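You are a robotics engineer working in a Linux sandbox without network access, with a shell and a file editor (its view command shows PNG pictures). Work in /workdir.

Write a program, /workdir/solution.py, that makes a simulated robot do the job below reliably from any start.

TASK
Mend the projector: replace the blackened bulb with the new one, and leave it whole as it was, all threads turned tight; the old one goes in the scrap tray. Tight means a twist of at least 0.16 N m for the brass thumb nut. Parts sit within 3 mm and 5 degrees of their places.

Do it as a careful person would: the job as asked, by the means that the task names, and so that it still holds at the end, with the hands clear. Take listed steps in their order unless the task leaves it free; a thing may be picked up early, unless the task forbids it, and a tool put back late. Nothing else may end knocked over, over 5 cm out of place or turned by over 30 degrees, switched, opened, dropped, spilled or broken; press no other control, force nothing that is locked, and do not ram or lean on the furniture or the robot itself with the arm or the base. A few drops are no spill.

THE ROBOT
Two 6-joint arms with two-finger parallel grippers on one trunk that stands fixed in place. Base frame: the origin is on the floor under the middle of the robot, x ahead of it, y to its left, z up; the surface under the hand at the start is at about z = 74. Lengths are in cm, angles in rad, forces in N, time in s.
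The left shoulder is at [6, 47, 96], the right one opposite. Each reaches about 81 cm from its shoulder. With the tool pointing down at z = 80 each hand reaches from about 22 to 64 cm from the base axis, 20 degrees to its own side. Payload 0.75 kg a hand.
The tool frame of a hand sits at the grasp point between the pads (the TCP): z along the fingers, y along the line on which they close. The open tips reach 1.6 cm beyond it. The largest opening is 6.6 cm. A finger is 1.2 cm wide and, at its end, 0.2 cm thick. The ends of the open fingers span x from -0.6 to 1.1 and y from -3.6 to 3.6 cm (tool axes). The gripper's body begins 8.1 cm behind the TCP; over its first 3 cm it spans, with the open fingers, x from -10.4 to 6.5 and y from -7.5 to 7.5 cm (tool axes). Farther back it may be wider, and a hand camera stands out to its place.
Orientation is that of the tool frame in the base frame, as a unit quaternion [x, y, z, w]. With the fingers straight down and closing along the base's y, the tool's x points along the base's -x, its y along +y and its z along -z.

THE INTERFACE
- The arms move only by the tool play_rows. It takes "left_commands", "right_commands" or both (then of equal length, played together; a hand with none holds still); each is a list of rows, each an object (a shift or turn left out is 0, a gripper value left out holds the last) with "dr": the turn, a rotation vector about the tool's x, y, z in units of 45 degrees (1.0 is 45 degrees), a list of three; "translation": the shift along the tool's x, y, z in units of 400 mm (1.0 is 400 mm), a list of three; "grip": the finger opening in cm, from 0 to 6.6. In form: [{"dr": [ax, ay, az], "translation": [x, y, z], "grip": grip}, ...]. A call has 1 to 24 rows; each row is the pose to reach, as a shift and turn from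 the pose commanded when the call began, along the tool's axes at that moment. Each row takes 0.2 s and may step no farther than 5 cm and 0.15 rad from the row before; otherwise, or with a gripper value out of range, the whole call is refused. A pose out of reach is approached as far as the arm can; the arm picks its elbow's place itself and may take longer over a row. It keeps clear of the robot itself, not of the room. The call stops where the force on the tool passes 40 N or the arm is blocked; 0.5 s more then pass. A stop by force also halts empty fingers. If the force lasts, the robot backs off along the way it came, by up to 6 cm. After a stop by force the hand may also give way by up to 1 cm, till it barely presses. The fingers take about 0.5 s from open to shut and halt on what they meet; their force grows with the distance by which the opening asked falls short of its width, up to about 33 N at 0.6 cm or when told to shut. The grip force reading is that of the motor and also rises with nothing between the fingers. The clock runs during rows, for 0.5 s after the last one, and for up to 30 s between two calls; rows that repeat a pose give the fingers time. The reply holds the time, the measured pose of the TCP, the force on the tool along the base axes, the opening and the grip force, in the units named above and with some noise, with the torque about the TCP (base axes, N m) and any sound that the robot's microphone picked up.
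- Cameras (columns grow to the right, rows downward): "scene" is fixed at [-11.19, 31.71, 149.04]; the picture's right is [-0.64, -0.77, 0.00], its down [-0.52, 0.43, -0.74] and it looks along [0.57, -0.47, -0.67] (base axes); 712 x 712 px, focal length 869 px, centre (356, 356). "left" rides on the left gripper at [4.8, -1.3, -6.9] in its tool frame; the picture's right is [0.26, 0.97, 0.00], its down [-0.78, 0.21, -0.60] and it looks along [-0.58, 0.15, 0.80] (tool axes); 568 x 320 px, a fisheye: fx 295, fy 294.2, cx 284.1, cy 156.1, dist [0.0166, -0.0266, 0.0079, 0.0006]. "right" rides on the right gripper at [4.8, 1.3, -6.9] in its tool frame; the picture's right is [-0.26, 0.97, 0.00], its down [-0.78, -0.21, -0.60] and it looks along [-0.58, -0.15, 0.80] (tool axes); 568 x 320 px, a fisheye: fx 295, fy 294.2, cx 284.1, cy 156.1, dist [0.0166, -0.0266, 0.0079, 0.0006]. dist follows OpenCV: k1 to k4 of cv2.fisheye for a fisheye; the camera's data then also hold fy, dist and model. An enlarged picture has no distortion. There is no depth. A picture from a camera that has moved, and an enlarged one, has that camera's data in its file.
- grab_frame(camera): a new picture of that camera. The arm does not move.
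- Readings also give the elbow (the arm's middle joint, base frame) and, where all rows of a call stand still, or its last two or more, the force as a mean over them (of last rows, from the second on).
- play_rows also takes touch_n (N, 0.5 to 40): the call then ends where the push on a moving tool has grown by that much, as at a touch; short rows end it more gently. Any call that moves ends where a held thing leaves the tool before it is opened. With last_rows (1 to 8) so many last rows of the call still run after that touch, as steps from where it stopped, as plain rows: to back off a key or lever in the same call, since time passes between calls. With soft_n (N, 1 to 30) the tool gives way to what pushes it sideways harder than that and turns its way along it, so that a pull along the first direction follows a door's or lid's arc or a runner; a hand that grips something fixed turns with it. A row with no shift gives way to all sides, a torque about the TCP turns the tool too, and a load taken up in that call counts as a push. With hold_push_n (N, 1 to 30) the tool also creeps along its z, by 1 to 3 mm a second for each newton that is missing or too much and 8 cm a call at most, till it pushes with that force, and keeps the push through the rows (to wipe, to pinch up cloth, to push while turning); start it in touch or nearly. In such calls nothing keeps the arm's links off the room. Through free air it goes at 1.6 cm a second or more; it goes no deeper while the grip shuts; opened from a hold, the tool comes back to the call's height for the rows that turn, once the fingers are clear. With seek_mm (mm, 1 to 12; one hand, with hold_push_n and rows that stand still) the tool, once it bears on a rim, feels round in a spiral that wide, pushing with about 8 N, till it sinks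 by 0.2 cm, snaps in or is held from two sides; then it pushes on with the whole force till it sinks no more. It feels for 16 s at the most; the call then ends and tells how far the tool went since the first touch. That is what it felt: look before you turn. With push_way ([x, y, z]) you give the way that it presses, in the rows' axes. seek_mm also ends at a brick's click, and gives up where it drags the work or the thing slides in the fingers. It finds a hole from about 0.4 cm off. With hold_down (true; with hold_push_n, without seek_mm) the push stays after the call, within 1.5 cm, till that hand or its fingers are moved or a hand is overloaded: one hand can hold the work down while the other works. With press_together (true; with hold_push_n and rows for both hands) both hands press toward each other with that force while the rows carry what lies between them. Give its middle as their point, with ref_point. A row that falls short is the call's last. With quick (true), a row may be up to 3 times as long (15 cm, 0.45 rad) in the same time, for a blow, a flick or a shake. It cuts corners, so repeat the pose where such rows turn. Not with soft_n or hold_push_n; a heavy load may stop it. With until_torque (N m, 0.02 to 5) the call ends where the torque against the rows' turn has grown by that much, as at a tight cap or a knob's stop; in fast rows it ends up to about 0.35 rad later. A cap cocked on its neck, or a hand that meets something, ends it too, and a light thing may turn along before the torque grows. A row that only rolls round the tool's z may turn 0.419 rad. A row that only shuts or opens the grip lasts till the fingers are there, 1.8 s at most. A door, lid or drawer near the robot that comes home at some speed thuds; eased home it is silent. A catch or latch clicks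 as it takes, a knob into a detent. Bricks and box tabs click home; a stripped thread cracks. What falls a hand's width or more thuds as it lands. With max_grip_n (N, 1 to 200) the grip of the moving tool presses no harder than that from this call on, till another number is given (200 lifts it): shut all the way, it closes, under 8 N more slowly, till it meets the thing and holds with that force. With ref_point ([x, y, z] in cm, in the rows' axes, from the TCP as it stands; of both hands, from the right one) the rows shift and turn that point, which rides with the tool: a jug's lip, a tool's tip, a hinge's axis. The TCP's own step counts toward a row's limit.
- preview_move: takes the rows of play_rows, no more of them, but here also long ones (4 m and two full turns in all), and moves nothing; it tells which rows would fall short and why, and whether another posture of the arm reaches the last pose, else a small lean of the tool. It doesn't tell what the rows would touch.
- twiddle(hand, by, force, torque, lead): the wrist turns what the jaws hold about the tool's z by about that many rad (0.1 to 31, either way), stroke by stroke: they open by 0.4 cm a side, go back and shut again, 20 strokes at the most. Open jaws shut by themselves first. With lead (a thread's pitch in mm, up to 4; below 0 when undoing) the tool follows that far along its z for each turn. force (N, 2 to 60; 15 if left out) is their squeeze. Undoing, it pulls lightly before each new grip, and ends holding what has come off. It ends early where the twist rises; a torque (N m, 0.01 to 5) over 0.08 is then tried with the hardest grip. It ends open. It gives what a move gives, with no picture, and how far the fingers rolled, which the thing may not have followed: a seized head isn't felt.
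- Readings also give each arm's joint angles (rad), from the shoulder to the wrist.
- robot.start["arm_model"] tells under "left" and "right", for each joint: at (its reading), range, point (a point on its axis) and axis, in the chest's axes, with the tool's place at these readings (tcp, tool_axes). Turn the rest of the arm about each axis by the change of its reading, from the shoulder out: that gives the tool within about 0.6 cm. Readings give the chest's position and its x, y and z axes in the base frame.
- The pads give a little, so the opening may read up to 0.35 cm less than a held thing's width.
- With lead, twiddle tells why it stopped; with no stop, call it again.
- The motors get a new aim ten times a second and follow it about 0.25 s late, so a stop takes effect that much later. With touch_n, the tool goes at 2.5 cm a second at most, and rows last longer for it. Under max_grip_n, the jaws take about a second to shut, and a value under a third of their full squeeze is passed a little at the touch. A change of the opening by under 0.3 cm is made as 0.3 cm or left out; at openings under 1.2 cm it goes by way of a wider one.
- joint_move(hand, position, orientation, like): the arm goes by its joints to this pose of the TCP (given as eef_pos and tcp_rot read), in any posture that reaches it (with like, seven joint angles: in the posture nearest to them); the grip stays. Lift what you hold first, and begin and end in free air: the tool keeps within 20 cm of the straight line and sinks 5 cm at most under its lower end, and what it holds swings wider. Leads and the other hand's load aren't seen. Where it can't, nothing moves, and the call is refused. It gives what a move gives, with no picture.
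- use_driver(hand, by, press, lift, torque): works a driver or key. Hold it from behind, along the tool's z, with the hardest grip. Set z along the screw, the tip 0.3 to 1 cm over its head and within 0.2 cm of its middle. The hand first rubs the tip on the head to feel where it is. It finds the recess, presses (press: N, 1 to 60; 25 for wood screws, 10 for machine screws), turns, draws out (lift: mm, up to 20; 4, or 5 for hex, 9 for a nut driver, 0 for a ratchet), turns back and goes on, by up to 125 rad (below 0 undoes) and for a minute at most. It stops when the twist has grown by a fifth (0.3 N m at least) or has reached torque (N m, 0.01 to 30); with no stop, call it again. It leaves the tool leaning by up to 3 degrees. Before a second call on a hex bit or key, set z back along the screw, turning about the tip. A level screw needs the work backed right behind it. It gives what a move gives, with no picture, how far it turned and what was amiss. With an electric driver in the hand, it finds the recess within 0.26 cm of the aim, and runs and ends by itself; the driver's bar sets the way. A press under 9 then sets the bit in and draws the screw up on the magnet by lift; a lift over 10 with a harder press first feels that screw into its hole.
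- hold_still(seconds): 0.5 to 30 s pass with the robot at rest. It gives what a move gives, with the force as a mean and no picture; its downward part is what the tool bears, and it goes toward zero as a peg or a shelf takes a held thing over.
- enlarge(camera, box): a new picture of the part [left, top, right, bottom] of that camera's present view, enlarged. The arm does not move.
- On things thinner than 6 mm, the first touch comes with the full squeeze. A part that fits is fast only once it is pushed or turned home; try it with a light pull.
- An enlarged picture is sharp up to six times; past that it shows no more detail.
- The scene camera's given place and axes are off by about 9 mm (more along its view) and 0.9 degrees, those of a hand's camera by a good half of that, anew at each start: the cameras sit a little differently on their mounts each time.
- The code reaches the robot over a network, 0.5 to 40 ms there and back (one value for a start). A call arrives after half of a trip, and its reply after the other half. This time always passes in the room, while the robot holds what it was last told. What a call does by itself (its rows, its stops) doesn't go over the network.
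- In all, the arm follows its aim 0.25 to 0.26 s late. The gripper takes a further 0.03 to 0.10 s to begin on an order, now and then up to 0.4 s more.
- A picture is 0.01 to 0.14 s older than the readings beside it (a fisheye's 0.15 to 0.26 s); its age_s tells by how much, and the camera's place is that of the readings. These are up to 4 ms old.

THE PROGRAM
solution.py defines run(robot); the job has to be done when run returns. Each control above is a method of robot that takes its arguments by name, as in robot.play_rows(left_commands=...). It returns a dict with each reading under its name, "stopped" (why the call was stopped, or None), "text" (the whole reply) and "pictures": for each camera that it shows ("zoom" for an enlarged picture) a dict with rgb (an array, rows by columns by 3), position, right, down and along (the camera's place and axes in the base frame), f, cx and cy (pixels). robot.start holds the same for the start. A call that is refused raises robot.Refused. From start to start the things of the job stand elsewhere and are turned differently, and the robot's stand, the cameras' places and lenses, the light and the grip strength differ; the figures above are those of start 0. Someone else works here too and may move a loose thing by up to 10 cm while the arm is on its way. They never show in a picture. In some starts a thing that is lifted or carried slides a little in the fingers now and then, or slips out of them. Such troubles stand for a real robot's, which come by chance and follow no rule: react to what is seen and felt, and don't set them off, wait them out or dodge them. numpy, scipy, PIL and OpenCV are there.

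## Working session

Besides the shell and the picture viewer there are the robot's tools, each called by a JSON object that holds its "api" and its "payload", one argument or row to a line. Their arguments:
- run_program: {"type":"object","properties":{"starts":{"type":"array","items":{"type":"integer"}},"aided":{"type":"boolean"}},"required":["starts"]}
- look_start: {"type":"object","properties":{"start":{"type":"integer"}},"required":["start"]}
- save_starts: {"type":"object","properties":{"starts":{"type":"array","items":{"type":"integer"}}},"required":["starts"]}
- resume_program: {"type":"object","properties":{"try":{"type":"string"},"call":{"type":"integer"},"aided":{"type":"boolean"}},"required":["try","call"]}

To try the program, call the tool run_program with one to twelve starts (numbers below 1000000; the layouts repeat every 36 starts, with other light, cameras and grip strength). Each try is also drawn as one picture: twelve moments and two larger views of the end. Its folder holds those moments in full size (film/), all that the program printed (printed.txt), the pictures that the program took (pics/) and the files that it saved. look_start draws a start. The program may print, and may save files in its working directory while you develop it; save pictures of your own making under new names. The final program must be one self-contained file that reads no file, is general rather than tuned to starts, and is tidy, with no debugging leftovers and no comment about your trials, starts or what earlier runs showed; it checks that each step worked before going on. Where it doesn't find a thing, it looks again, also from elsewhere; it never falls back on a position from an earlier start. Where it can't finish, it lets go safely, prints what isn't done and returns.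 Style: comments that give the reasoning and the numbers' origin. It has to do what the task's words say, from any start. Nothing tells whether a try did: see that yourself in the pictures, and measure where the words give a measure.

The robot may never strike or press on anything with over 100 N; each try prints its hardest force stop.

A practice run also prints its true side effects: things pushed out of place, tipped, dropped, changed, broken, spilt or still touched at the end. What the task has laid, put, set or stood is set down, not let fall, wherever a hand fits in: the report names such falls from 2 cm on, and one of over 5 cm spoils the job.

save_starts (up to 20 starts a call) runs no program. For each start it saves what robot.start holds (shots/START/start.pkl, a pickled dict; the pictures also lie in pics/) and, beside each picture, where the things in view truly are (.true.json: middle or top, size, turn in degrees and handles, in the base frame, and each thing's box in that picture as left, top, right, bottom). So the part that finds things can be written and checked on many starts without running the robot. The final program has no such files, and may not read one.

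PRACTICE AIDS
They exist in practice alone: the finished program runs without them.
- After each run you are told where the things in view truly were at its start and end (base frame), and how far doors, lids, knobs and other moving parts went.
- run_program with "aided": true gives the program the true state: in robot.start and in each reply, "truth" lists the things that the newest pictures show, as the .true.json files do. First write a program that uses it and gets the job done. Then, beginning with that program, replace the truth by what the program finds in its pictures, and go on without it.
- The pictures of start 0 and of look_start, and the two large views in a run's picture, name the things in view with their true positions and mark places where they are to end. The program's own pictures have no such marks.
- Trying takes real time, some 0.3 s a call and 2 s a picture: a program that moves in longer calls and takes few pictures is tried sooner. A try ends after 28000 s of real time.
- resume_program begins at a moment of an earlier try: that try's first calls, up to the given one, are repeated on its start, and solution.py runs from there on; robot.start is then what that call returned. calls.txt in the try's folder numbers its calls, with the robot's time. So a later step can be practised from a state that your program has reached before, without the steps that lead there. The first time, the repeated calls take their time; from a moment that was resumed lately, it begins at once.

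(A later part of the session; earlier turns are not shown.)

```bash
cd /workdir; cat src/f_job.py
```

```text
# ------------------------------------------------------------------ the job

STROKE = 2.85  # the last joint turns the nut between these readings, plus and minus
TIGHT = 0.16  # N m, as the task asks
ON_NUT = np.array([0, 0, 0.55])  # where the pads are to be, from the foot of the nut, which is 1.5 cm high


class Job(Handler):
    """The steps. Each goes on from whatever state it finds, so that it can be called again after trouble."""

    surveyed = snapped = tight = False
    undone = 0.0  # cm that the nut has been turned up the stud
    stood = np.zeros(2)  # where the stud is to stay

    def recall(self):
        for thing in self.things:
            if thing.lost:
                self.find(thing)

    def holder(self, thing):
        return thing.parent if thing.parent in self.arms else None

    def seats(self, thing):
        seat = [(0.0, self.projector.T @ thing.seat)]
        return seat if thing is self.cover else spins(seat)

    # The nut.

    def round_nut(self, arm, roll, above=0.0):
        """The most upright pose with the pads round the nut and the last joint at the reading roll; and its lean."""
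        point = apply(self.nut.T, ON_NUT + EZ * above)
        home = heading(arm.shoulder - point)
        for lean in np.arange(0, 30, 0.5) * DEG:
            frame = pose(tipped(home, lean), point)
            q = arm.posture(frame @ pads_at((0, 0, 0), home + np.pi, CENTRED))
            if q is not None:
                return frame @ pads_at((0, 0, 0), home + np.pi - arm.clockwise * (roll - q[5]), CENTRED), lean
        return None, np.inf

    def come_to_nut(self, way):
        """Brings the fingers of the better placed arm round the nut, ready to turn it (way 1 tightens)."""
        arm = min(self.arms, key=lambda arm: self.round_nut(arm, 0)[1] + (1.5 * DEG if arm.side == "right" else 0))
        roll = -way * arm.clockwise * STROKE
        self.rest(self.other(arm))
        self.travel(arm, self.round_nut(arm, roll, 1 + HOVER)[0])
        if not self.sight(self.look(arm, OPEN), self.nut, 2.0):
            self.projector.lost = True
            raise Trouble("the projector is not where it was")
        # So far off, it was someone else who moved the projector.
        if np.linalg.norm(self.nut.T[:2, 3] - self.stood) > 4:
            self.stood = self.nut.T[:2, 3]
        arm.grip(GRASPS["nut"][0].opening)
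        arm.move(self.round_nut(arm, roll, 1.5)[0])
        self.sight(self.look(arm), self.nut, 0.4)
        arm.settle(self.round_nut(arm, roll, 1.5)[0], across=0.1)
        # Fingers that land on the nut stop 0.9 cm short.
        if arm.advance(self.round_nut(arm, roll)[0], 0.5) > 0.8:
            raise Trouble("the fingers met something short of the nut")
        return arm

    def grip_nut(self, arm, squeeze):
        """Centres the pads on the nut, so that they do not shove the projector, and shuts them."""
        if not self.sight(self.look(arm), self.nut, 0.8):
            self.projector.lost = True
            raise Trouble("the nut is not where it was")
        arm.settle(self.round_nut(arm, arm.q[5])[0], across=0.1)
        arm.ease()
        self.pinch(arm, self.nut, GRASPS["nut"][0], squeeze)

    def well_on(self, arm):
        """A stretched arm wanders up and down by some millimetres, and the pads slide with it."""
        return abs(apply(inv(self.nut.T) @ arm.T, PAD)[2] - ON_NUT[2]) < 0.45

    def turn_nut(self, arm, angle):
        """Turns the gripped nut by an angle (above 0 tightens), and reckons how far that moved it
        along the stud, whose pitch is 1 mm."""
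        before, place = arm.q[5], apply(self.nut.T, ON_NUT)
        middle = apply(inv(arm.T), place) * [1, 0, 1]
        # Each jerk of the arm drags the light projector a little, so the hand draws it toward where it stood.
        draw = np.r_[np.clip(self.stood - place[:2], -0.3, 0.3), 0]
        try:
            arm.spin(before + angle * arm.clockwise, middle, place + draw)
        finally:
            undone = np.clip(self.undone - 0.1 * (arm.q[5] - before) * arm.clockwise / (2 * np.pi), 0, THREAD)
            self.nut.local[2, 3] += undone - self.undone
            self.undone = undone
        self.projector.set(shift(*(apply(arm.T, middle) - place)[:2]) @ self.projector.T)

    def wind_back(self, arm, way):
        arm.grip(GRASPS["nut"][0].opening)
        arm.spin(-way * arm.clockwise * STROKE, PAD, apply(self.nut.T, ON_NUT))

    def comes_off(self, arm):
        """Pulls at the nut till it rises or the pull reads 8 N, and tells whether it rose. Friction
        alone reads up to 4.5 N; at 13 N the projector's end lifts."""
        arm.grip(0, HARD)
        start = arm.T
        for height in np.arange(0.75, 2.2, 0.35):
            arm.move(shift(0, 0, height) @ start, 2.0, False)
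            rise = arm.T[2, 3] - start[2, 3]
            if arm.force[2] < -8:
                break
            if rise > 0.75:
                self.nut.local[2, 3] += rise
                return True
        arm.move(start, 2.0, False)
        return False

    def unscrew(self):
        arm = self.come_to_nut(-1)
        for _ in range(20):
            # Only breaking it loose takes a hard grip; a light one drags the projector less.
            self.grip_nut(arm, HARD if self.undone < 0.1 else 12)
            while self.well_on(arm):
                # Turned on when it is off its thread, the nut jams on the stud; so it is tried every eighth of a turn.
                if self.undone >= THREAD and self.comes_off(arm):
                    return self.lift(arm, self.nut)
                room = STROKE + arm.q[5] * arm.clockwise
                if room < 0.3:
                    break
                self.turn_nut(arm, -min(room, STROKE / 2, (THREAD - self.undone) * 20 * np.pi + 0.05 if self.undone < THREAD else 0.8))
            self.wind_back(arm, -1)
        raise Trouble("the nut does not come off")

    def twist(self, arm):
        """The torque against tightening in N m, less the 0.04 that the last joint takes when it runs free."""
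        return -arm.torque @ arm.chain(arm.q)[0][:3, 2] - 0.04

    def wrench(self, arm):
        """Turns the nut on in small steps with the hardest grip, till the twist is well over TIGHT or the pads
        have slipped for a while. Gives the highest twist, as a mean of four readings, each off by about 0.03 N m."""
        arm.grip(0, 200)
        twists, highest = [], 0.0
        for step in range(20):
            arm.roll(arm.aim[5] + 0.025 * arm.clockwise)
            twists.append(self.twist(arm))
            highest = max(highest, sum(twists[-4:]) / 4)
            if highest > 1.5 * TIGHT or (step > 4 and highest < 0.3 * TIGHT):
                break
        arm.roll(arm.q[5])
        return highest

    def tighten(self):
        arm = self.come_to_nut(1)
        for _ in range(20):
            # The strokes are made with so light a grip that the pads slip once the nut is down.
            self.grip_nut(arm, 9)
            if self.undone < 0.02 and self.well_on(arm):
                self.tight = self.wrench(arm) > TIGHT + 0.03
                if self.tight:
                    return self.let_go(arm, GRASPS["nut"][0])
                arm.grip(0, 9)
            end = min(STROKE, arm.q[5] * arm.clockwise + self.undone * 20 * np.pi + 1.5)
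            while self.well_on(arm) and end - arm.q[5] * arm.clockwise > 0.3:
                self.turn_nut(arm, min(end - arm.q[5] * arm.clockwise, STROKE / 2))
            self.wind_back(arm, 1)
        raise Trouble("the nut does not get tight")

    def takes_thread(self, arm):
        """Gives the held nut a part of a turn and a pull. It is too near to tell by its height whether it is
        on the stud or only on the stud's tip, from where it would fall."""
        nut, held = self.nut, self.nut.local
        nut.set(self.projector.T @ nut.seat @ shift(0, 0, THREAD), self.projector)
        self.undone = THREAD
        self.turn_nut(arm, np.clip(STROKE - arm.q[5] * arm.clockwise, 0.1, 1.6))
        if self.comes_off(arm):
            nut.parent, nut.local = arm, held
        return nut.parent is self.projector

    # Cover, glass and nut, off and on.

    def set_aside(self, thing):
        """Sets a part down, if it can at the board's far end, out of the way of bulbs and tray."""
        spots = self.spots(thing, {self.nut: (-6, 36), self.cover: (6, 30)}.get(thing, (-6, 29)))
        goals = spots[:150] if thing is self.cover else spins(spots, 30)
        if isinstance(thing, Bulb):
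            goals += spins(self.sloping(spots), 30)
        # Fingertips that reach below the nut meet the board first; the nut then sinks the last millimetres.
        if thing is self.nut:
            goals += [(cost + 6, shift(0, 0, 0.7) @ T) for cost, T in goals]
        if not self.holder(thing):
            self.take(self.plan(thing, GRASPS[thing.name], goals), thing)
        arm = self.holder(thing)
        self.set_down(arm, self.carry(arm, goals, HOVER))

    def put_back(self, thing, leeway):
        projector = self.projector
        plan = self.plan(thing, GRASPS[thing.name], self.seats(thing), thing.lift)
        if plan.arm:
            # The load will hide the seat, so the empty hand looks at it first, turned as it will be there.
            _, goal = self.cheapest(plan.arm, thing, self.seats(thing), plan.grasp, thing.lift)
            tool = goal @ plan.grasp.T
            T = self.vantage(plan.arm, apply(projector.T, (0, 5, 0)), 18, heading(-tool[:3, 0]))
            self.rest(self.other(plan.arm))
            self.travel(plan.arm, shift(0, 0, 8) @ tool if T is None else T)
            self.sight_projector(plan.arm)
        self.take(plan, thing)
        self.insert(plan.arm, inv(projector.T) @ self.carry(plan.arm, self.seats(thing), thing.lift), leeway)
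        thing.set(projector.T @ thing.seat, projector)
        self.let_go(plan.arm, thing.grasp)

    def start_nut(self):
        nut = self.nut
        self.take(self.plan(nut, GRASPS["nut"], self.seats(nut), nut.lift), nut)
        arm = self.holder(nut)
        # The last joint must be left room to start the nut on its thread.
        postures = [(T, arm.posture(T @ inv(nut.local))) for _, T in self.seats(nut)]
        goals = [(3.0 * (q[5] * arm.clockwise > STROKE - 1.6), T) for T, q in postures if q is not None]
        goal = inv(self.projector.T) @ self.carry(arm, goals, nut.lift)
        self.sight_projector(arm)
        self.insert(arm, goal, 0.8, self.takes_thread)
        self.let_go(arm, nut.grasp)

    def sight_projector(self, arm):
        if not self.sight(self.look(arm, OPEN), self.projector, 1.5):
            self.projector.lost = True
            raise Trouble("the projector is not where it was")

    # The bulbs.

    def hold_down(self, arm):
        """Presses the lamp plate beside the stud with shut fingers. Unheld, the projector lifts at 11 N."""
        home, solids, options = heading(arm.shoulder - self.projector.T[:3, 3]), self.obstacles(), []
        for x, lean, swing, yaw in itertools.product((-1.5, 1.5), (35, 43, 50, 57), (-30, -15, 0, 15, 30), range(0, 360, 30)):
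            T = pose(tipped(home + swing * DEG, lean * DEG) @ tool_down(yaw * DEG), apply(self.projector.T, (x, -0.75, 0))) @ shift(*-PAD)
            T = shift(0, 0, self.projector.T[2, 3] + 0.6 - apply(T, finger_pair(0))[:, 2].min()) @ T
            # The other hand will need the room over the bulb.
            room = np.hypot(*(apply(T, BODY) - self.old.T[:3, 3])[:, :2].T).min()
            if room > 7:
                options.append((self.strain(arm, T, 0, solids, 14) + 25 / room, T))
        cost, T = min(options, key=lambda option: option[0], default=(np.inf, None))
        if cost == np.inf:
            raise Trouble(f"the {arm.side} hand cannot hold the projector down")
        local = inv(self.projector.T) @ T
        self.rest(self.other(arm))
        self.travel(arm, T @ shift(0, 0, -6))
        self.sight(self.look(arm, OPEN), self.projector, 1.5)
        arm.grip(0, 5)
        arm.move(shift(0, 0, 0.6) @ self.projector.T @ local, 4.0)
        arm.settle(shift(0, 0, 0.6) @ self.projector.T @ local, across=0.12)
        if arm.advance(shift(0, 0, -1.5) @ self.projector.T @ local) < 0.2:
            raise Trouble("the fingers did not meet the lamp plate")
        self.pressing = arm
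        arm.push(-14)

    def stop_pressing(self):
        arm, self.pressing = self.pressing, None
        if arm:
            arm.push(0)
            arm.move(shift(0, 0, 1) @ arm.T, 2.0, False)
            arm.move(arm.T @ shift(0, 0, -5), 5.0, False)

    def pull_old(self):
        bulb, grasps = self.old, GRASPS["standing bulb"]
        puller = self.plan(bulb, grasps).arm or self.arms[0]
        self.hold_down(self.other(puller))
        plan = self.plan(bulb, grasps, spins(self.sloping(self.tray_places()), 20))
        self.approach(plan if plan.arm else self.plan(bulb, grasps), bulb)
        self.pinch(puller, bulb, grasps[0], 28)
        start, seated, self.link.heard = puller.T, inv(puller.T) @ bulb.T, ""
        for force in range(8, 37, 4):
            puller.push(force)
            if "pop" in self.link.heard or puller.T[2, 3] - start[2, 3] > 1.6:
                break
        else:
            puller.push(0)
            raise Trouble("the old bulb does not come out")
        bulb.parent, bulb.local = puller, pinched(seated)
        puller.move(shift(0, 0, max(bulb.lift, puller.T[2, 3] - start[2, 3])) @ start, 4.0, False)
        self.stop_pressing()
        self.check_load(puller)

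    def relay(self, bulb, grasps, goals, lift):
        """Lays a bulb where a hand can take it on to the goals; or, held as it is, anywhere."""
        stations = self.way_stations(bulb, grasps, goals, lift)
        if not self.holder(bulb):
            plan = self.plan(bulb, GRASPS["lying bulb"], spins(stations))
            # The leaflet mostly stands well behind its bound, and it is light.
            if plan.arm is None:
                self.leaflet_x += 3
                plan = self.plan(bulb, GRASPS["lying bulb"], spins(stations))
            self.take(plan, bulb)
        arm, places = self.holder(bulb), spins(stations) + spins(self.sloping(stations), 20)
        if self.best_goal(arm, places, HOVER) is None:
            self.set_aside(bulb)
        else:
            self.set_down(arm, self.carry(arm, places, HOVER))
        self.recall()

    def scrap_old(self):
        bulb, tray = self.old, self.tray
        grasps, lift = GRASPS["lying bulb"], HOVER + 1.5

        def goals():
            return spins(self.tray_places() + self.sloping(self.tray_places()))

        for _ in range(4):
            if not self.holder(bulb):
                if self.in_tray(bulb.T):
                    return
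                plan = self.plan(bulb, grasps, spins(self.tray_places()), lift)
                if plan.arm:
                    self.take(plan, bulb)
            arm = self.holder(bulb)
            if arm is None or self.best_goal(arm, goals(), lift) is None:
                self.relay(bulb, grasps, spins(self.tray_places()), lift)
                continue
            goal = inv(tray.T) @ self.carry(arm, goals(), lift)
            if not self.sight(self.look(arm), tray, 0.6):
                self.find(tray)
                goal = inv(tray.T) @ self.carry(arm, goals(), lift)
            self.set_down(arm, tray.T @ goal)
            self.find(tray)
            self.find(bulb)
        if not self.in_tray(bulb.T):
            raise Trouble("the old bulb is not in the tray")

    def stand_new(self):
        bulb, grasps, projector = self.new, GRASPS["bulb to stand"], self.projector
        plan = None if self.holder(bulb) else self.plan(bulb, grasps, self.seats(bulb), bulb.lift)
        # At this cost the fingers would pass within about 2 mm of something.
        if plan is None or plan.cost > 6:
            self.relay(bulb, grasps, self.seats(bulb), bulb.lift)
            plan = self.plan(bulb, grasps, self.seats(bulb), bulb.lift)
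        self.take(plan, bulb)
        goal = inv(projector.T) @ self.carry(plan.arm, self.seats(bulb), bulb.lift)
        self.sight_projector(plan.arm)
        self.insert(plan.arm, goal, 0.9)
        bulb.set(projector.T @ bulb.seat, projector)
        self.let_go(plan.arm, bulb.grasp)

    def press_new(self):
        bulb = self.new
        plan = self.plan(bulb, GRASPS["standing bulb"])
        self.approach(plan, bulb)
        self.pinch(plan.arm, bulb, plan.grasp, 28)
        for force in range(8, 33, 4):
            plan.arm.push(-force)
            self.snapped = "snap" in self.link.heard
            if self.snapped:
                break
        plan.arm.push(0)
        self.let_go(plan.arm, plan.grasp)
        if not self.snapped:
            raise Trouble("the new bulb did not snap home")

    # The whole.

    def recover(self):
        """After trouble: notes what has slipped out, opens the empty hands a little and backs off."""
        self.pressing = None
        for arm in self.arms:
            arm.ease()
            if self.load(arm) and not self.holds(arm):
                self.lose(self.load(arm))
            if self.load(arm) is None and arm.width < OPEN - 0.3:
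                arm.grip(min(arm.width + 1.2, OPEN))
        for arm in self.arms:
            load = self.load(arm)
            if load and self.above_seat(load) is not None:
                arm.move(shift(0, 0, max(load.lift - self.above_seat(load), 0.1)) @ arm.T, 4.0, False)
                continue
            ways = [way for way in self.ways_out(arm, arm.q, self.scene(arm)) if len(way) == 4]
            # At the end of its reach, the arm can only rise by its shoulder.
            ways = ways or [[arm.q + RAISE * angle for angle in (0.02, 0.04, 0.06)]]
            if arm.T[2, 3] < 95:
                arm.follow(ways[0 if load else -1], False)

    def unload(self, arm):
        """Gets rid of what a hand still holds: at a free place, or else on whatever is below it."""
        thing = self.load(arm)
        if thing and not attempt(self, f"set the {thing.name} down", lambda: self.set_aside(thing)) and self.load(arm):
            arm.advance(shift(0, 0, TABLE - arm.T[2, 3]) @ arm.T, 0.6)
            thing.set(thing.T)
            self.let_go(arm, thing.grasp, EZ)

    def to_do(self):
        """The steps that are left as things stand, each with its name."""
        projector, nut, cover, glass, old, new = self.projector, self.nut, self.cover, self.glass, self.old, self.new
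        unmended = not self.snapped
        scrapped = old.parent is None and not old.lost and self.in_tray(old.T)
        lost = [thing.name for thing in self.things if thing.lost]

        def in_the_way(thing):
            """A part that is still held after trouble is set down too, to be taken afresh."""
            return self.holder(thing) or (unmended and not thing.lost and thing.T[2, 3] > BOARD + thing.foot + 3)

        steps = [(not self.surveyed, "calibrate the arms on the projector", self.survey),
                 (lost, "find the " + " and the ".join(lost), self.recall),
                 (unmended and nut.parent is projector, "unscrew the nut", self.unscrew),
                 (in_the_way(nut), "set the nut aside", lambda: self.set_aside(nut)),
                 (in_the_way(cover), "set the cover aside", lambda: self.set_aside(cover)),
                 (in_the_way(glass), "set the heat glass aside", lambda: self.set_aside(glass)),
                 (old.parent is projector, "pull the old bulb", self.pull_old),
                 (not scrapped, "lay the old bulb in the tray", self.scrap_old),
                 (new.parent is not projector, "stand the new bulb in the socket", self.stand_new),
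                 (unmended, "press the new bulb home", self.press_new),
                 (unmended or glass.parent is not projector, "put the heat glass back", lambda: self.put_back(glass, 0.25)),
                 (unmended or cover.parent is not projector, "put the cover back", lambda: self.put_back(cover, 0.35)),
                 (unmended or nut.parent is not projector, "put the nut on the stud", self.start_nut),
                 (not self.tight, "turn the nut tight", self.tighten)]
        return [(name, step) for due, name, step in steps if due]


def attempt(job, name, step):
    """Runs a step. After trouble of any kind the hands back off. Tells whether all went well."""
    try:
        step()
        return True
    except Exception as trouble:
        print(f"Could not {name}: {trouble}")
    for _ in range(2):
        try:
            job.recover()
            break
        except Trouble as trouble:
            print(f"Could not back off: {trouble}")
    return False


def run(robot):
    job, failures = Job(robot), Counter()
    # Fourteen steps do it when nothing goes wrong.
    for _ in range(60):
        steps = job.to_do()
        if not steps or failures[steps[0][0]] >= 5:
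            break
        failures[steps[0][0]] += not attempt(job, *steps[0])
    for arm in job.arms:
        attempt(job, f"empty the {arm.side} hand", lambda: job.unload(arm))
    for arm in job.arms:
        attempt(job, f"take the {arm.side} hand away", lambda: job.rest(arm))
    left = [name for name, _ in job.to_do()]
    print("Not done: " + "; ".join(left) + "." if left else "The projector is mended.")
```

```bash
cd /workdir; cat src/d_room.py
```

```text
# ------------------------------------------------------------------ the room

def grid(half, step):
    """Level shifts of up to half cm either way."""
    axis = np.arange(-round(half / step), round(half / step) + 1) * step
    return np.array(list(itertools.product(axis, axis, [0.0])))


def tinted(edges):
    return edges[edges[:, 9:].any(1)]


def thinned(edges, most):
    return edges[np.linspace(0, len(edges) - 1, min(most, len(edges))).astype(int)]


class Room:
    """What is known of the things and the arms: finds things in pictures and moves the arms among them."""

    def __init__(self, robot):
        self.link = Link(robot)
        self.arms = self.link.arms = [Arm(self.link, side) for side in ("left", "right")]
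        self.things = make_things()
        self.projector, self.tray, self.cover, self.nut, self.glass, self.old, self.new = self.things
        self.projector.set(self.projector.resting(0, 0, 0))
        for thing in (self.cover, self.nut, self.glass, self.old):
            thing.set(self.projector.T @ thing.seat, self.projector)
        self.leaflet_x = 11.5  # its foot leaves the board 2 cm of room
        self.pressing = None  # the arm that holds the projector down

    def other(self, arm):
        return self.arms[arm is self.arms[0]]

    def load(self, arm):
        return next((thing for thing in self.things if thing.parent is arm), None)

    def parts(self, skip=()):
        return FURNITURE + [part for thing in self.things if thing.local is not None and thing not in skip
                            for part in placed(thing.T, thing.parts)]

    def obstacles(self, *skip):
        return Solids(self.parts(skip) + placed(shift(self.leaflet_x), LEAFLET) + placed(self.arms[0].base, [STAND]))

    # Seeing.

    def look(self, arm, opening=None):
        """A picture from a hand, with the other arm masked. An empty hand first goes to the opening."""
        if opening and self.load(arm) is None and abs(arm.width - opening) > 0.3:
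            arm.grip(opening)
        view, other = arm.look(), self.other(arm)
        centres, radii, _ = other.balls(other.q, other.width)
        mask, ahead = view.mask.astype(np.uint8), apply(inv(view.T), centres)
        sizes = (radii + 0.7) * view.f[0] / np.linalg.norm(ahead, axis=1)
        for uv, size in zip(view.project(centres)[ahead[:, 2] > 0], sizes[ahead[:, 2] > 0]):
            cv2.circle(mask, (int(uv[0]), int(uv[1])), int(size), 1, -1)
        view.mask = mask > 0
        return view

    def visible(self, thing, T, eye):
        """The edge samples of a thing at T, and of all that sits on it, that nothing hides from the eye."""
        group = {thing: np.eye(4), **{t: t.local for t in self.things if t.parent is thing}}
        parts = self.parts(group) + [part for t, at in group.items() for part in placed(T @ at, t.parts)]
        # In the socket, neither bulb stands out well against the lamp plate.
        edges = np.vstack([moved(at, t.edges(apply(inv(T @ at), eye))) for t, at in group.items()
                           if t is thing or not isinstance(t, Bulb)])
        return edges[~Solids(parts).hide(apply(T, edges[:, :3]), eye)]

    def fit(self, thing, view, start, sigma, reach, frame=np.eye(4)):
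        """Fits a thing whose edges are within reach cm of where start puts them; start and sigma are
        in the given frame. The fit is sure if most of what should show does, with the right tints."""
        eye = view.T[:3, 3]
        pixels = view.f[0] / np.linalg.norm(eye - (frame @ start)[:3, 3])  # to the cm
        reach = max(3.0, reach * pixels)
        # The models hold to about half a millimetre.
        fit = fit_pose(lambda X: [(view, self.visible(thing, frame @ X, eye), lambda Y: inv(frame @ Y) @ view.T)],
                       start, sigma, (reach, 0.5 * reach + 1, 2), np.clip(0.07 * pixels, 1.1, 2.0))
        fit.T = frame @ fit.T
        edges = tinted(moved(fit.T, self.visible(thing, fit.T, eye)))
        edges = edges[view.shows(view.project(edges[:, :3]))]
        fit.score = contrast(view, edges, view.T, np.zeros((1, 3)), min(thing.gap, 3 / pixels))[0]
        fit.sure = fit.good >= 20 and fit.share > 0.55 and fit.score > 0.38
        return fit

    def match(self, thing, view, start, half, sigma):
        """Fits a thing that is within half cm of start, from the three likeliest places, each at its likeliest turn."""
        moves, eye, fits = grid(half, 0.1), view.T[:3, 3], []
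        fine = max(0.13, 1.8 * np.linalg.norm(eye - start[:3, 3]) / view.f[0])
        edges = thinned(moved(start, self.visible(thing, start, eye)), 150)
        middle = edges[:, :3].mean(0) if len(edges) else start[:3, 3]
        turns = [yawed(yaw * sigma[2], middle) @ shift(*-middle) for yaw in (np.arange(-0.9, 1, 0.3) if thing.symmetry else [0])]
        scores = np.array([sum(contrast(view, moved(T, edges), view.T, moves, gap) for gap in (fine, thing.gap)) for T in turns])
        score = scores.max(0) - 0.05 * np.linalg.norm(moves, axis=1)
        for _ in range(3):
            best = score.argmax()
            fits.append(self.fit(thing, view, shift(*moves[best]) @ turns[scores[:, best].argmax()] @ start, sigma, 0.15))
            score[np.linalg.norm(moves - moves[best], axis=1) < 0.25] -= 2
        return max(fits, key=lambda fit: fit.good * fit.score)

    def levelled(self, thing, T):
        """The pose in which a thing that is about at T would rest. A bulb may lie in the tray, the nut on anything."""
        rest = thing.resting(T[0, 3], T[1, 3], thing.yaw(T))
        if thing is self.nut:
            plumb = rest[:3, 3] + np.arange(0, T[2, 3] + 0.7 - rest[2, 3], 0.05)[:, None] * EZ
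            rest[2, 3] = max(plumb[Solids(self.parts([thing])).distance(plumb) < 0.02, 2], default=rest[2, 3])
        return shift(0, 0, 0.4) @ rest if isinstance(thing, Bulb) and self.in_tray(rest) else rest

    def in_tray(self, T):
        return self.tray.local is not None and (np.abs(apply(inv(self.tray.T), T[:3, 3])[:2]) < (2.4, 4.4)).all()

    def sight(self, view, thing, half):
        """Places a thing anew from a picture, if it is within half cm of where it was. Tells whether it is."""
        if thing.parent is None:
            fit = self.match(thing, view, self.levelled(thing, thing.T), half, thing.spread)
            if fit.sure:
                thing.set(fit.T)
            return fit.sure
        if not self.sight(view, self.projector, half):
            return False
        # What sits on the projector has a millimetre or so of play there.
        if not isinstance(thing, Bulb):
            fit = self.fit(thing, view, thing.T, np.array([0.3 * DEG, 0.3 * DEG, 1.5 * DEG, 0.08, 0.08, 0.1]), 0.15)
            if fit.sure:
                thing.set(fit.T, self.projector)
        return True

    def sight_load(self, view, arm):
        """Places what a hand holds anew from a picture. Tells whether it was seen there."""
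        thing, tool = self.load(arm), arm.T
        # The pads leave it free to swing about their line, and to slide, mostly downward.
        sigma = np.array([0.7 * DEG, 4 * DEG, 1.2 * DEG, 0.3, 0.06, 0.3])
        fit = self.fit(thing, view, thing.local, sigma, 0.2, tool)
        if fit.share < 0.65:
            slips = [inv(tool) @ shift(0, 0, -drop) @ tool @ pose(turn(EY * swing * DEG), PAD) @ shift(*-PAD)
                     for drop in np.arange(-0.5, 2.1, 0.25) for swing in (0, -7, 7, -15, 15, -30, 30)]
            slipped = max((self.fit(thing, view, slip @ thing.local, sigma, 0.2, tool) for slip in slips), key=lambda fit: fit.good)
            if slipped.good > 1.2 * fit.good:
                fit = slipped
        # The fingers prove that it is there, so its tints need not.
        seen = fit.good >= 20 and fit.share > 0.55
        if seen:
            thing.set(fit.T, arm)
        return seen

    def sweep(self, thing, view, starts, half):
        """For each start, the best of the places within half cm, with its score; the best first."""
        gap, eye = min(t.gap for t in self.things if thing in (t, t.parent)), view.T[:3, 3]
        moves, ranked = grid(half, 1.2 * gap), []
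        for T in starts:
            # The projector hides much of itself, and is best known by what sits on it.
            edges = self.visible(thing, T, eye) if thing is self.projector else thing.edges(apply(inv(T), eye))
            edges = thinned(tinted(moved(T, edges)), 37)
            if view.shows(view.project(edges[:, :3])).sum() > 7:
                score = contrast(view, edges, view.T, moves, gap) * len(edges) / 37
                ranked.append((score.max(), shift(*moves[score.argmax()]) @ T))
        return sorted(ranked, key=lambda entry: -entry[0])

    def search(self, view, thing, centre):
        """Looks for a thing at rest, turned any way, within 14 cm of a point. Tells whether it was found."""
        # The projector takes long to try, but it cannot have turned far.
        if thing is self.projector:
            yaws = thing.yaw(thing.T) + np.arange(-30, 31, 6) * DEG
        else:
            yaws = np.arange(0, thing.symmetry, thing.gap * 45 * DEG) if thing.symmetry else [0]
        half = 2.0 if thing.symmetry else 1.0
        starts = [self.levelled(thing, shift(0, 0, 20) @ thing.resting(*(centre + tile)[:2], yaw))
                  for tile in grid(14 - half, 2 * half) for yaw in yaws]
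        guesses = [T for _, T in self.sweep(thing, view, starts, half)[:6]] + [thing.T] * (thing.local is not None)
        fits = [self.match(thing, view, self.levelled(thing, T), 1.0, thing.spread * [1, 1, 2, 1, 1, 1]) for T in guesses]
        # Out of so many places a wrong one may fit by chance, so more is asked here.
        whole = len(thing.edges(np.array([20.0, 0, 20])))
        others = Solids(self.parts([t for t in self.things if t.lost or thing in (t, t.parent)]))
        fits = [fit for fit in fits if fit.sure and fit.score > 0.65 and fit.good > 0.4 * whole
                and others.distance(apply(fit.T, thing.points)).min() > -0.6]
        if fits:
            thing.set(max(fits, key=lambda fit: fit.score * fit.good).T)
            self.leaflet_x = max(self.leaflet_x, thing.T[0, 3] + 3.5)
        return bool(fits)

    def in_seat(self, view, thing):
        """Looks whether a thing that was lost near its seat sits there. Tells whether it does."""
        if thing.local is None or self.above_seat(thing) is None or not self.sight(view, self.projector, 1.5):
            return False
        fit = self.fit(thing, view, self.projector.T @ thing.seat, np.array([0.3 * DEG, 0.3 * DEG, 1.5 * DEG, 0.1, 0.1, 0.4]), 0.5)
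        if fit.sure and fit.score > 0.65:
            thing.set(fit.T, self.projector)
        return not thing.lost

    def above_seat(self, thing):
        """How high a thing is above its seat, or None if it is somewhere else."""
        offset = None if thing.seat is None else between(self.projector.T @ thing.seat, thing.T)[3:]
        return offset[2] if offset is not None and np.hypot(*offset[:2]) < 1 else None

    def find(self, thing):
        """Looks for a loose thing round its last place, then all over the board, from several sides."""
        last = np.array([0, -10, BOARD]) if thing.local is None else self.levelled(thing, thing.T)[:3, 3]
        places = [np.array([x, y, BOARD + thing.foot]) for x in (-9, 9) for y in (-18, -6, 8, 21, 33)]
        for point in [last] + sorted(places, key=lambda p: np.linalg.norm(p - last)) + [last]:
            arms = sorted(self.arms, key=lambda arm: np.linalg.norm(arm.shoulder - point) + 10 * (self.load(arm) is not None))
            for swing in (0, 80 * DEG, -80 * DEG)[:3 if point is last else 1]:
                arm = next((arm for arm in arms if self.look_at(arm, point, 17, swing)), None)
                view = arm and self.look(arm, OPEN)
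                if view and (self.in_seat(view, thing) or self.search(view, thing, point)):
                    return
        raise Trouble(f"the {thing.name} is nowhere to be seen")

    def vantage(self, arm, point, distance, yaw, sideways=0.0, room=2.5):
        """A pose that has the point distance cm ahead of the tool, in the part of the picture that the
        fingers leave free. The tool leans toward its shoulder as far as it must to get there."""
        home, load, mark = heading(arm.shoulder - point), self.load(arm), (point + 2.5 * EZ)[None]
        solids, sights = self.obstacles(load), Solids(self.parts([load]))
        for lean in np.arange(0, 61, 6) * DEG:
            T = pose(tipped(home, lean) @ tipped(home + np.pi / 2, sideways) @ tool_down(yaw), point)
            T = T @ shift(0.43 * distance - 2, 0, -distance)
            q = arm.posture(T)
            if q is not None and arm.slack(q) > 0.1 and self.clearance(arm, q, arm.width, solids, load) > room:
                return None if sights.distance(mark)[0] > 0 and sights.hide(mark, (T @ arm.mount)[:3, 3])[0] else T
        return None

    def look_at(self, arm, point, distance, swing=0.0):
        """Brings the camera to see a point, looking about away from the shoulder plus swing. Tells whether it can."""
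        for more in np.array([0, 40, -40, 80, -80, 130, -130]) * DEG:
            T = self.vantage(arm, point, distance, heading(point - arm.shoulder) + swing + more)
            if T is not None:
                self.rest(self.other(arm))
                self.travel(arm, T)
                return True
        return False

    # Calibration.

    def place_camera(self, view, half):
        """The camera's true pose from the cover's louvres, which are within half cm of where they should be."""
        cover = self.cover
        starts = [shift(*(tile + EZ * z)) @ cover.T @ shift(0, 4.4) @ yawed(a * DEG) @ shift(0, -4.4)
                  for tile in grid(half - 3, 6) for z in (-1.6, 0, 1.6) for a in (-7, 0, 7)]
        board = box_outline(*BOARD_SPAN, BOARD, BOARD, EZ * 100, ANY, 1.0)
        sights = Solids(self.parts())

        def fit(edges, T, tilt, reaches):
            return fit_pose(lambda X: [(view, edges[~sights.hide(edges[:, :3], X[:3, 3])], lambda Y: Y)],
                            T, [tilt] * 3 + [3] * 3, reaches)

        # The slots repeat, so the places one slot on either side are tried as well.
        slots, top = moved(cover.T, louvre_edges()), moved(cover.T, COVER_TOP)
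        guesses = [shift(0, dy) @ cover.T @ inv(T) @ view.T for _, T in self.sweep(cover, view, starts, 3)[:2] for dy in (0, -0.8, 0.8)]
        fits = [fit(top, fit(slots, T, 0.02, (2.5, 2)).T, 0.1, (3, 2, 1.5)) for T in guesses]
        best = max(fits, key=lambda f: f.good, default=Fit(view.T))
        return fit(np.vstack([top, board]), best.T, 0.1, (4, 3, 2, 1.5)) if best.good > 90 and best.share > 0.75 else None

    def calibrate(self, arm, half):
        """Learns an arm's faults from pictures of the cover in different postures. Tells whether it worked."""
        point = apply(self.cover.T, (0, 3, 0))
        ways = [(0, 0, 13), (65, 0, 10), (125, 25, 10), (-65, -25, 10), (-125, 0, 8), (0, 30, 8),
                (30, -30, 13), (-30, 10, 15), (95, -10, 13), (-95, 15, 13)]
        for swing, sideways, distance in ways:
            T = self.vantage(arm, point, distance, heading(point - arm.shoulder) + swing * DEG, sideways * DEG, 4.0)
            if T is None:
                continue
            self.travel(arm, T)
            if arm.mount_measured or arm.measure_mount():
                camera = self.place_camera(arm.look(), 3 if arm.sightings else half)
                if camera:
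                    arm.learn(camera)
            if len(arm.sightings) >= 6:
                break
        return len(arm.sightings) >= 4

    def survey(self):
        """Finds the projector with the left hand's camera and calibrates both arms on it."""
        left, right = self.arms
        for arm in self.arms:
            if arm.sightings:
                self.rest(arm)
            arm.sightings = []
        # Nothing on the table is over 100.5 cm high, so these first moves need no map.
        right.move(self.rest_pose(right), 12)
        for x, y in ((43, 6), (43, 18), (43, -6), (35, 6), (51, 6)):
            # The world is first taken to lie where the hand is about to look.
            left.base = shift(-x, 3 - y)
            T = left.base @ pose(tipped(110 * DEG, 20 * DEG) @ tool_down(-45 * DEG), (x, y, 89.2)) @ shift(5, 0, -16)
            left.move(T, 12)
            camera = (left.mount_measured or left.measure_mount()) and self.place_camera(left.look(), 15)
            if camera:
                left.learn(camera)
                break
        else:
            raise Trouble("the projector is nowhere to be seen")
        if not self.calibrate(left, 3):
            raise Trouble("the left arm could not be calibrated")
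        self.rest(left)
        right.base = shift(*left.base[:2, 3])
        if not self.calibrate(right, 9):
            raise Trouble("the right arm could not be calibrated")
        self.surveyed = True

    # Moving.

    def clearance(self, arm, q, width, solids, load=None, other=None):
        """The least distance of an arm, with its load, from the solids, the other arm's balls and itself."""
        centres, radii, T = arm.balls(q, width)
        # The bracket can fold back onto the forearm.
        gaps = [(solids.distance(centres) - radii).min(), cdist(centres[radii == BODY_BALL], centres[-9:-3]).min() - 3.5]
        if load:
            gaps.append(solids.distance(apply(T @ load.local, load.points)).min())
        if other:
            gaps.append((cdist(centres, other[0]) - radii[:, None] - other[1]).min())
        return min(gaps)

    def scene(self, arm):
        """The arguments of clearance for an arm as things stand."""
        other, load = self.other(arm), self.load(arm)
        return arm.width, self.obstacles(load), load, other.balls(other.q, other.width)

    def ways_out(self, arm, start, scene):
        """Straight ways from a posture, upward or back along the tool, that bring the arm no nearer
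        to anything: lists of postures 1 cm apart. The first is to stay."""
        T, least = arm.true(start), min(self.clearance(arm, start, *scene), 1.0) - 0.2
        ways = [[start]]
        for direction in (EZ, -T[:3, 2]):
            way = [start]
            for step in range(1, 13):
                q = arm.solve(shift(*direction * step) @ T, way[-1])
                if q is None or arm.slack(q) < -0.08 or self.clearance(arm, q, *scene) < least:
                    break
                way = way + [q]
                ways += [way] * (step in (3, 7, 12))
        return ways

    def route(self, arm, goal):
        """A free way to a posture: slowly straight out, by the joints with the shoulder raised as far
        as needed, and slowly straight in. Gives the postures of these three legs, or None."""
        scene, raises = self.scene(arm), (0, 0.1, 0.22, 0.4, 0.65)
        options = itertools.product(self.ways_out(arm, arm.q, scene), self.ways_out(arm, goal, scene), raises, raises)
        for out, into, a, b in sorted(options, key=lambda o: (len(o[0]) + len(o[1])) / 25 + o[2] + o[3])[:500]:
            postures, gone = arm.rows([out[-1], out[-1] + a * RAISE, into[-1] + b * RAISE, into[-1]])
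            first, last = self.clearance(arm, out[-1], *scene), self.clearance(arm, into[-1], *scene)
            # At speed the arm cuts corners by a centimetre or so; near the ends it is slow.
            needed = np.minimum(2.0, np.minimum(first + 0.2 * gone, last + 0.2 * (gone[-1] - gone)) - 0.25)
            if all(self.clearance(arm, q, *scene) >= need for q, need in zip(postures, needed)):
                return out[1:], postures, into[-2::-1]
        return None

    def travel(self, arm, T):
        goal = arm.posture(T)
        goal = None if goal is None else arm.solve(T, goal)
        legs = None if goal is None else self.route(arm, goal)
        if legs is None:
            raise Trouble(f"the {arm.side} arm has no free way to {np.round(T[:3, 3], 1)}")
        for postures in legs:
            if len(postures):
                arm.follow(postures)
        miss = between(T, arm.T)
        if np.linalg.norm(miss[:3]) > 6 * DEG or np.linalg.norm(miss[3:]) > 3:
            arm.aim = arm.q.copy()
            raise Trouble(f"the {arm.side} arm fell short of {np.round(T[:3, 3], 1)}")

    def rest_pose(self, arm):
        """In front of its own shoulder and above everything."""
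        return arm.base @ pose(tool_down(), (27, 1.03 * arm.points[1, 1], 106))

    def rest(self, arm):
        if arm is not self.pressing and np.linalg.norm(arm.T[:3, 3] - self.rest_pose(arm)[:3, 3]) > 5:
            self.travel(arm, self.rest_pose(arm))
```

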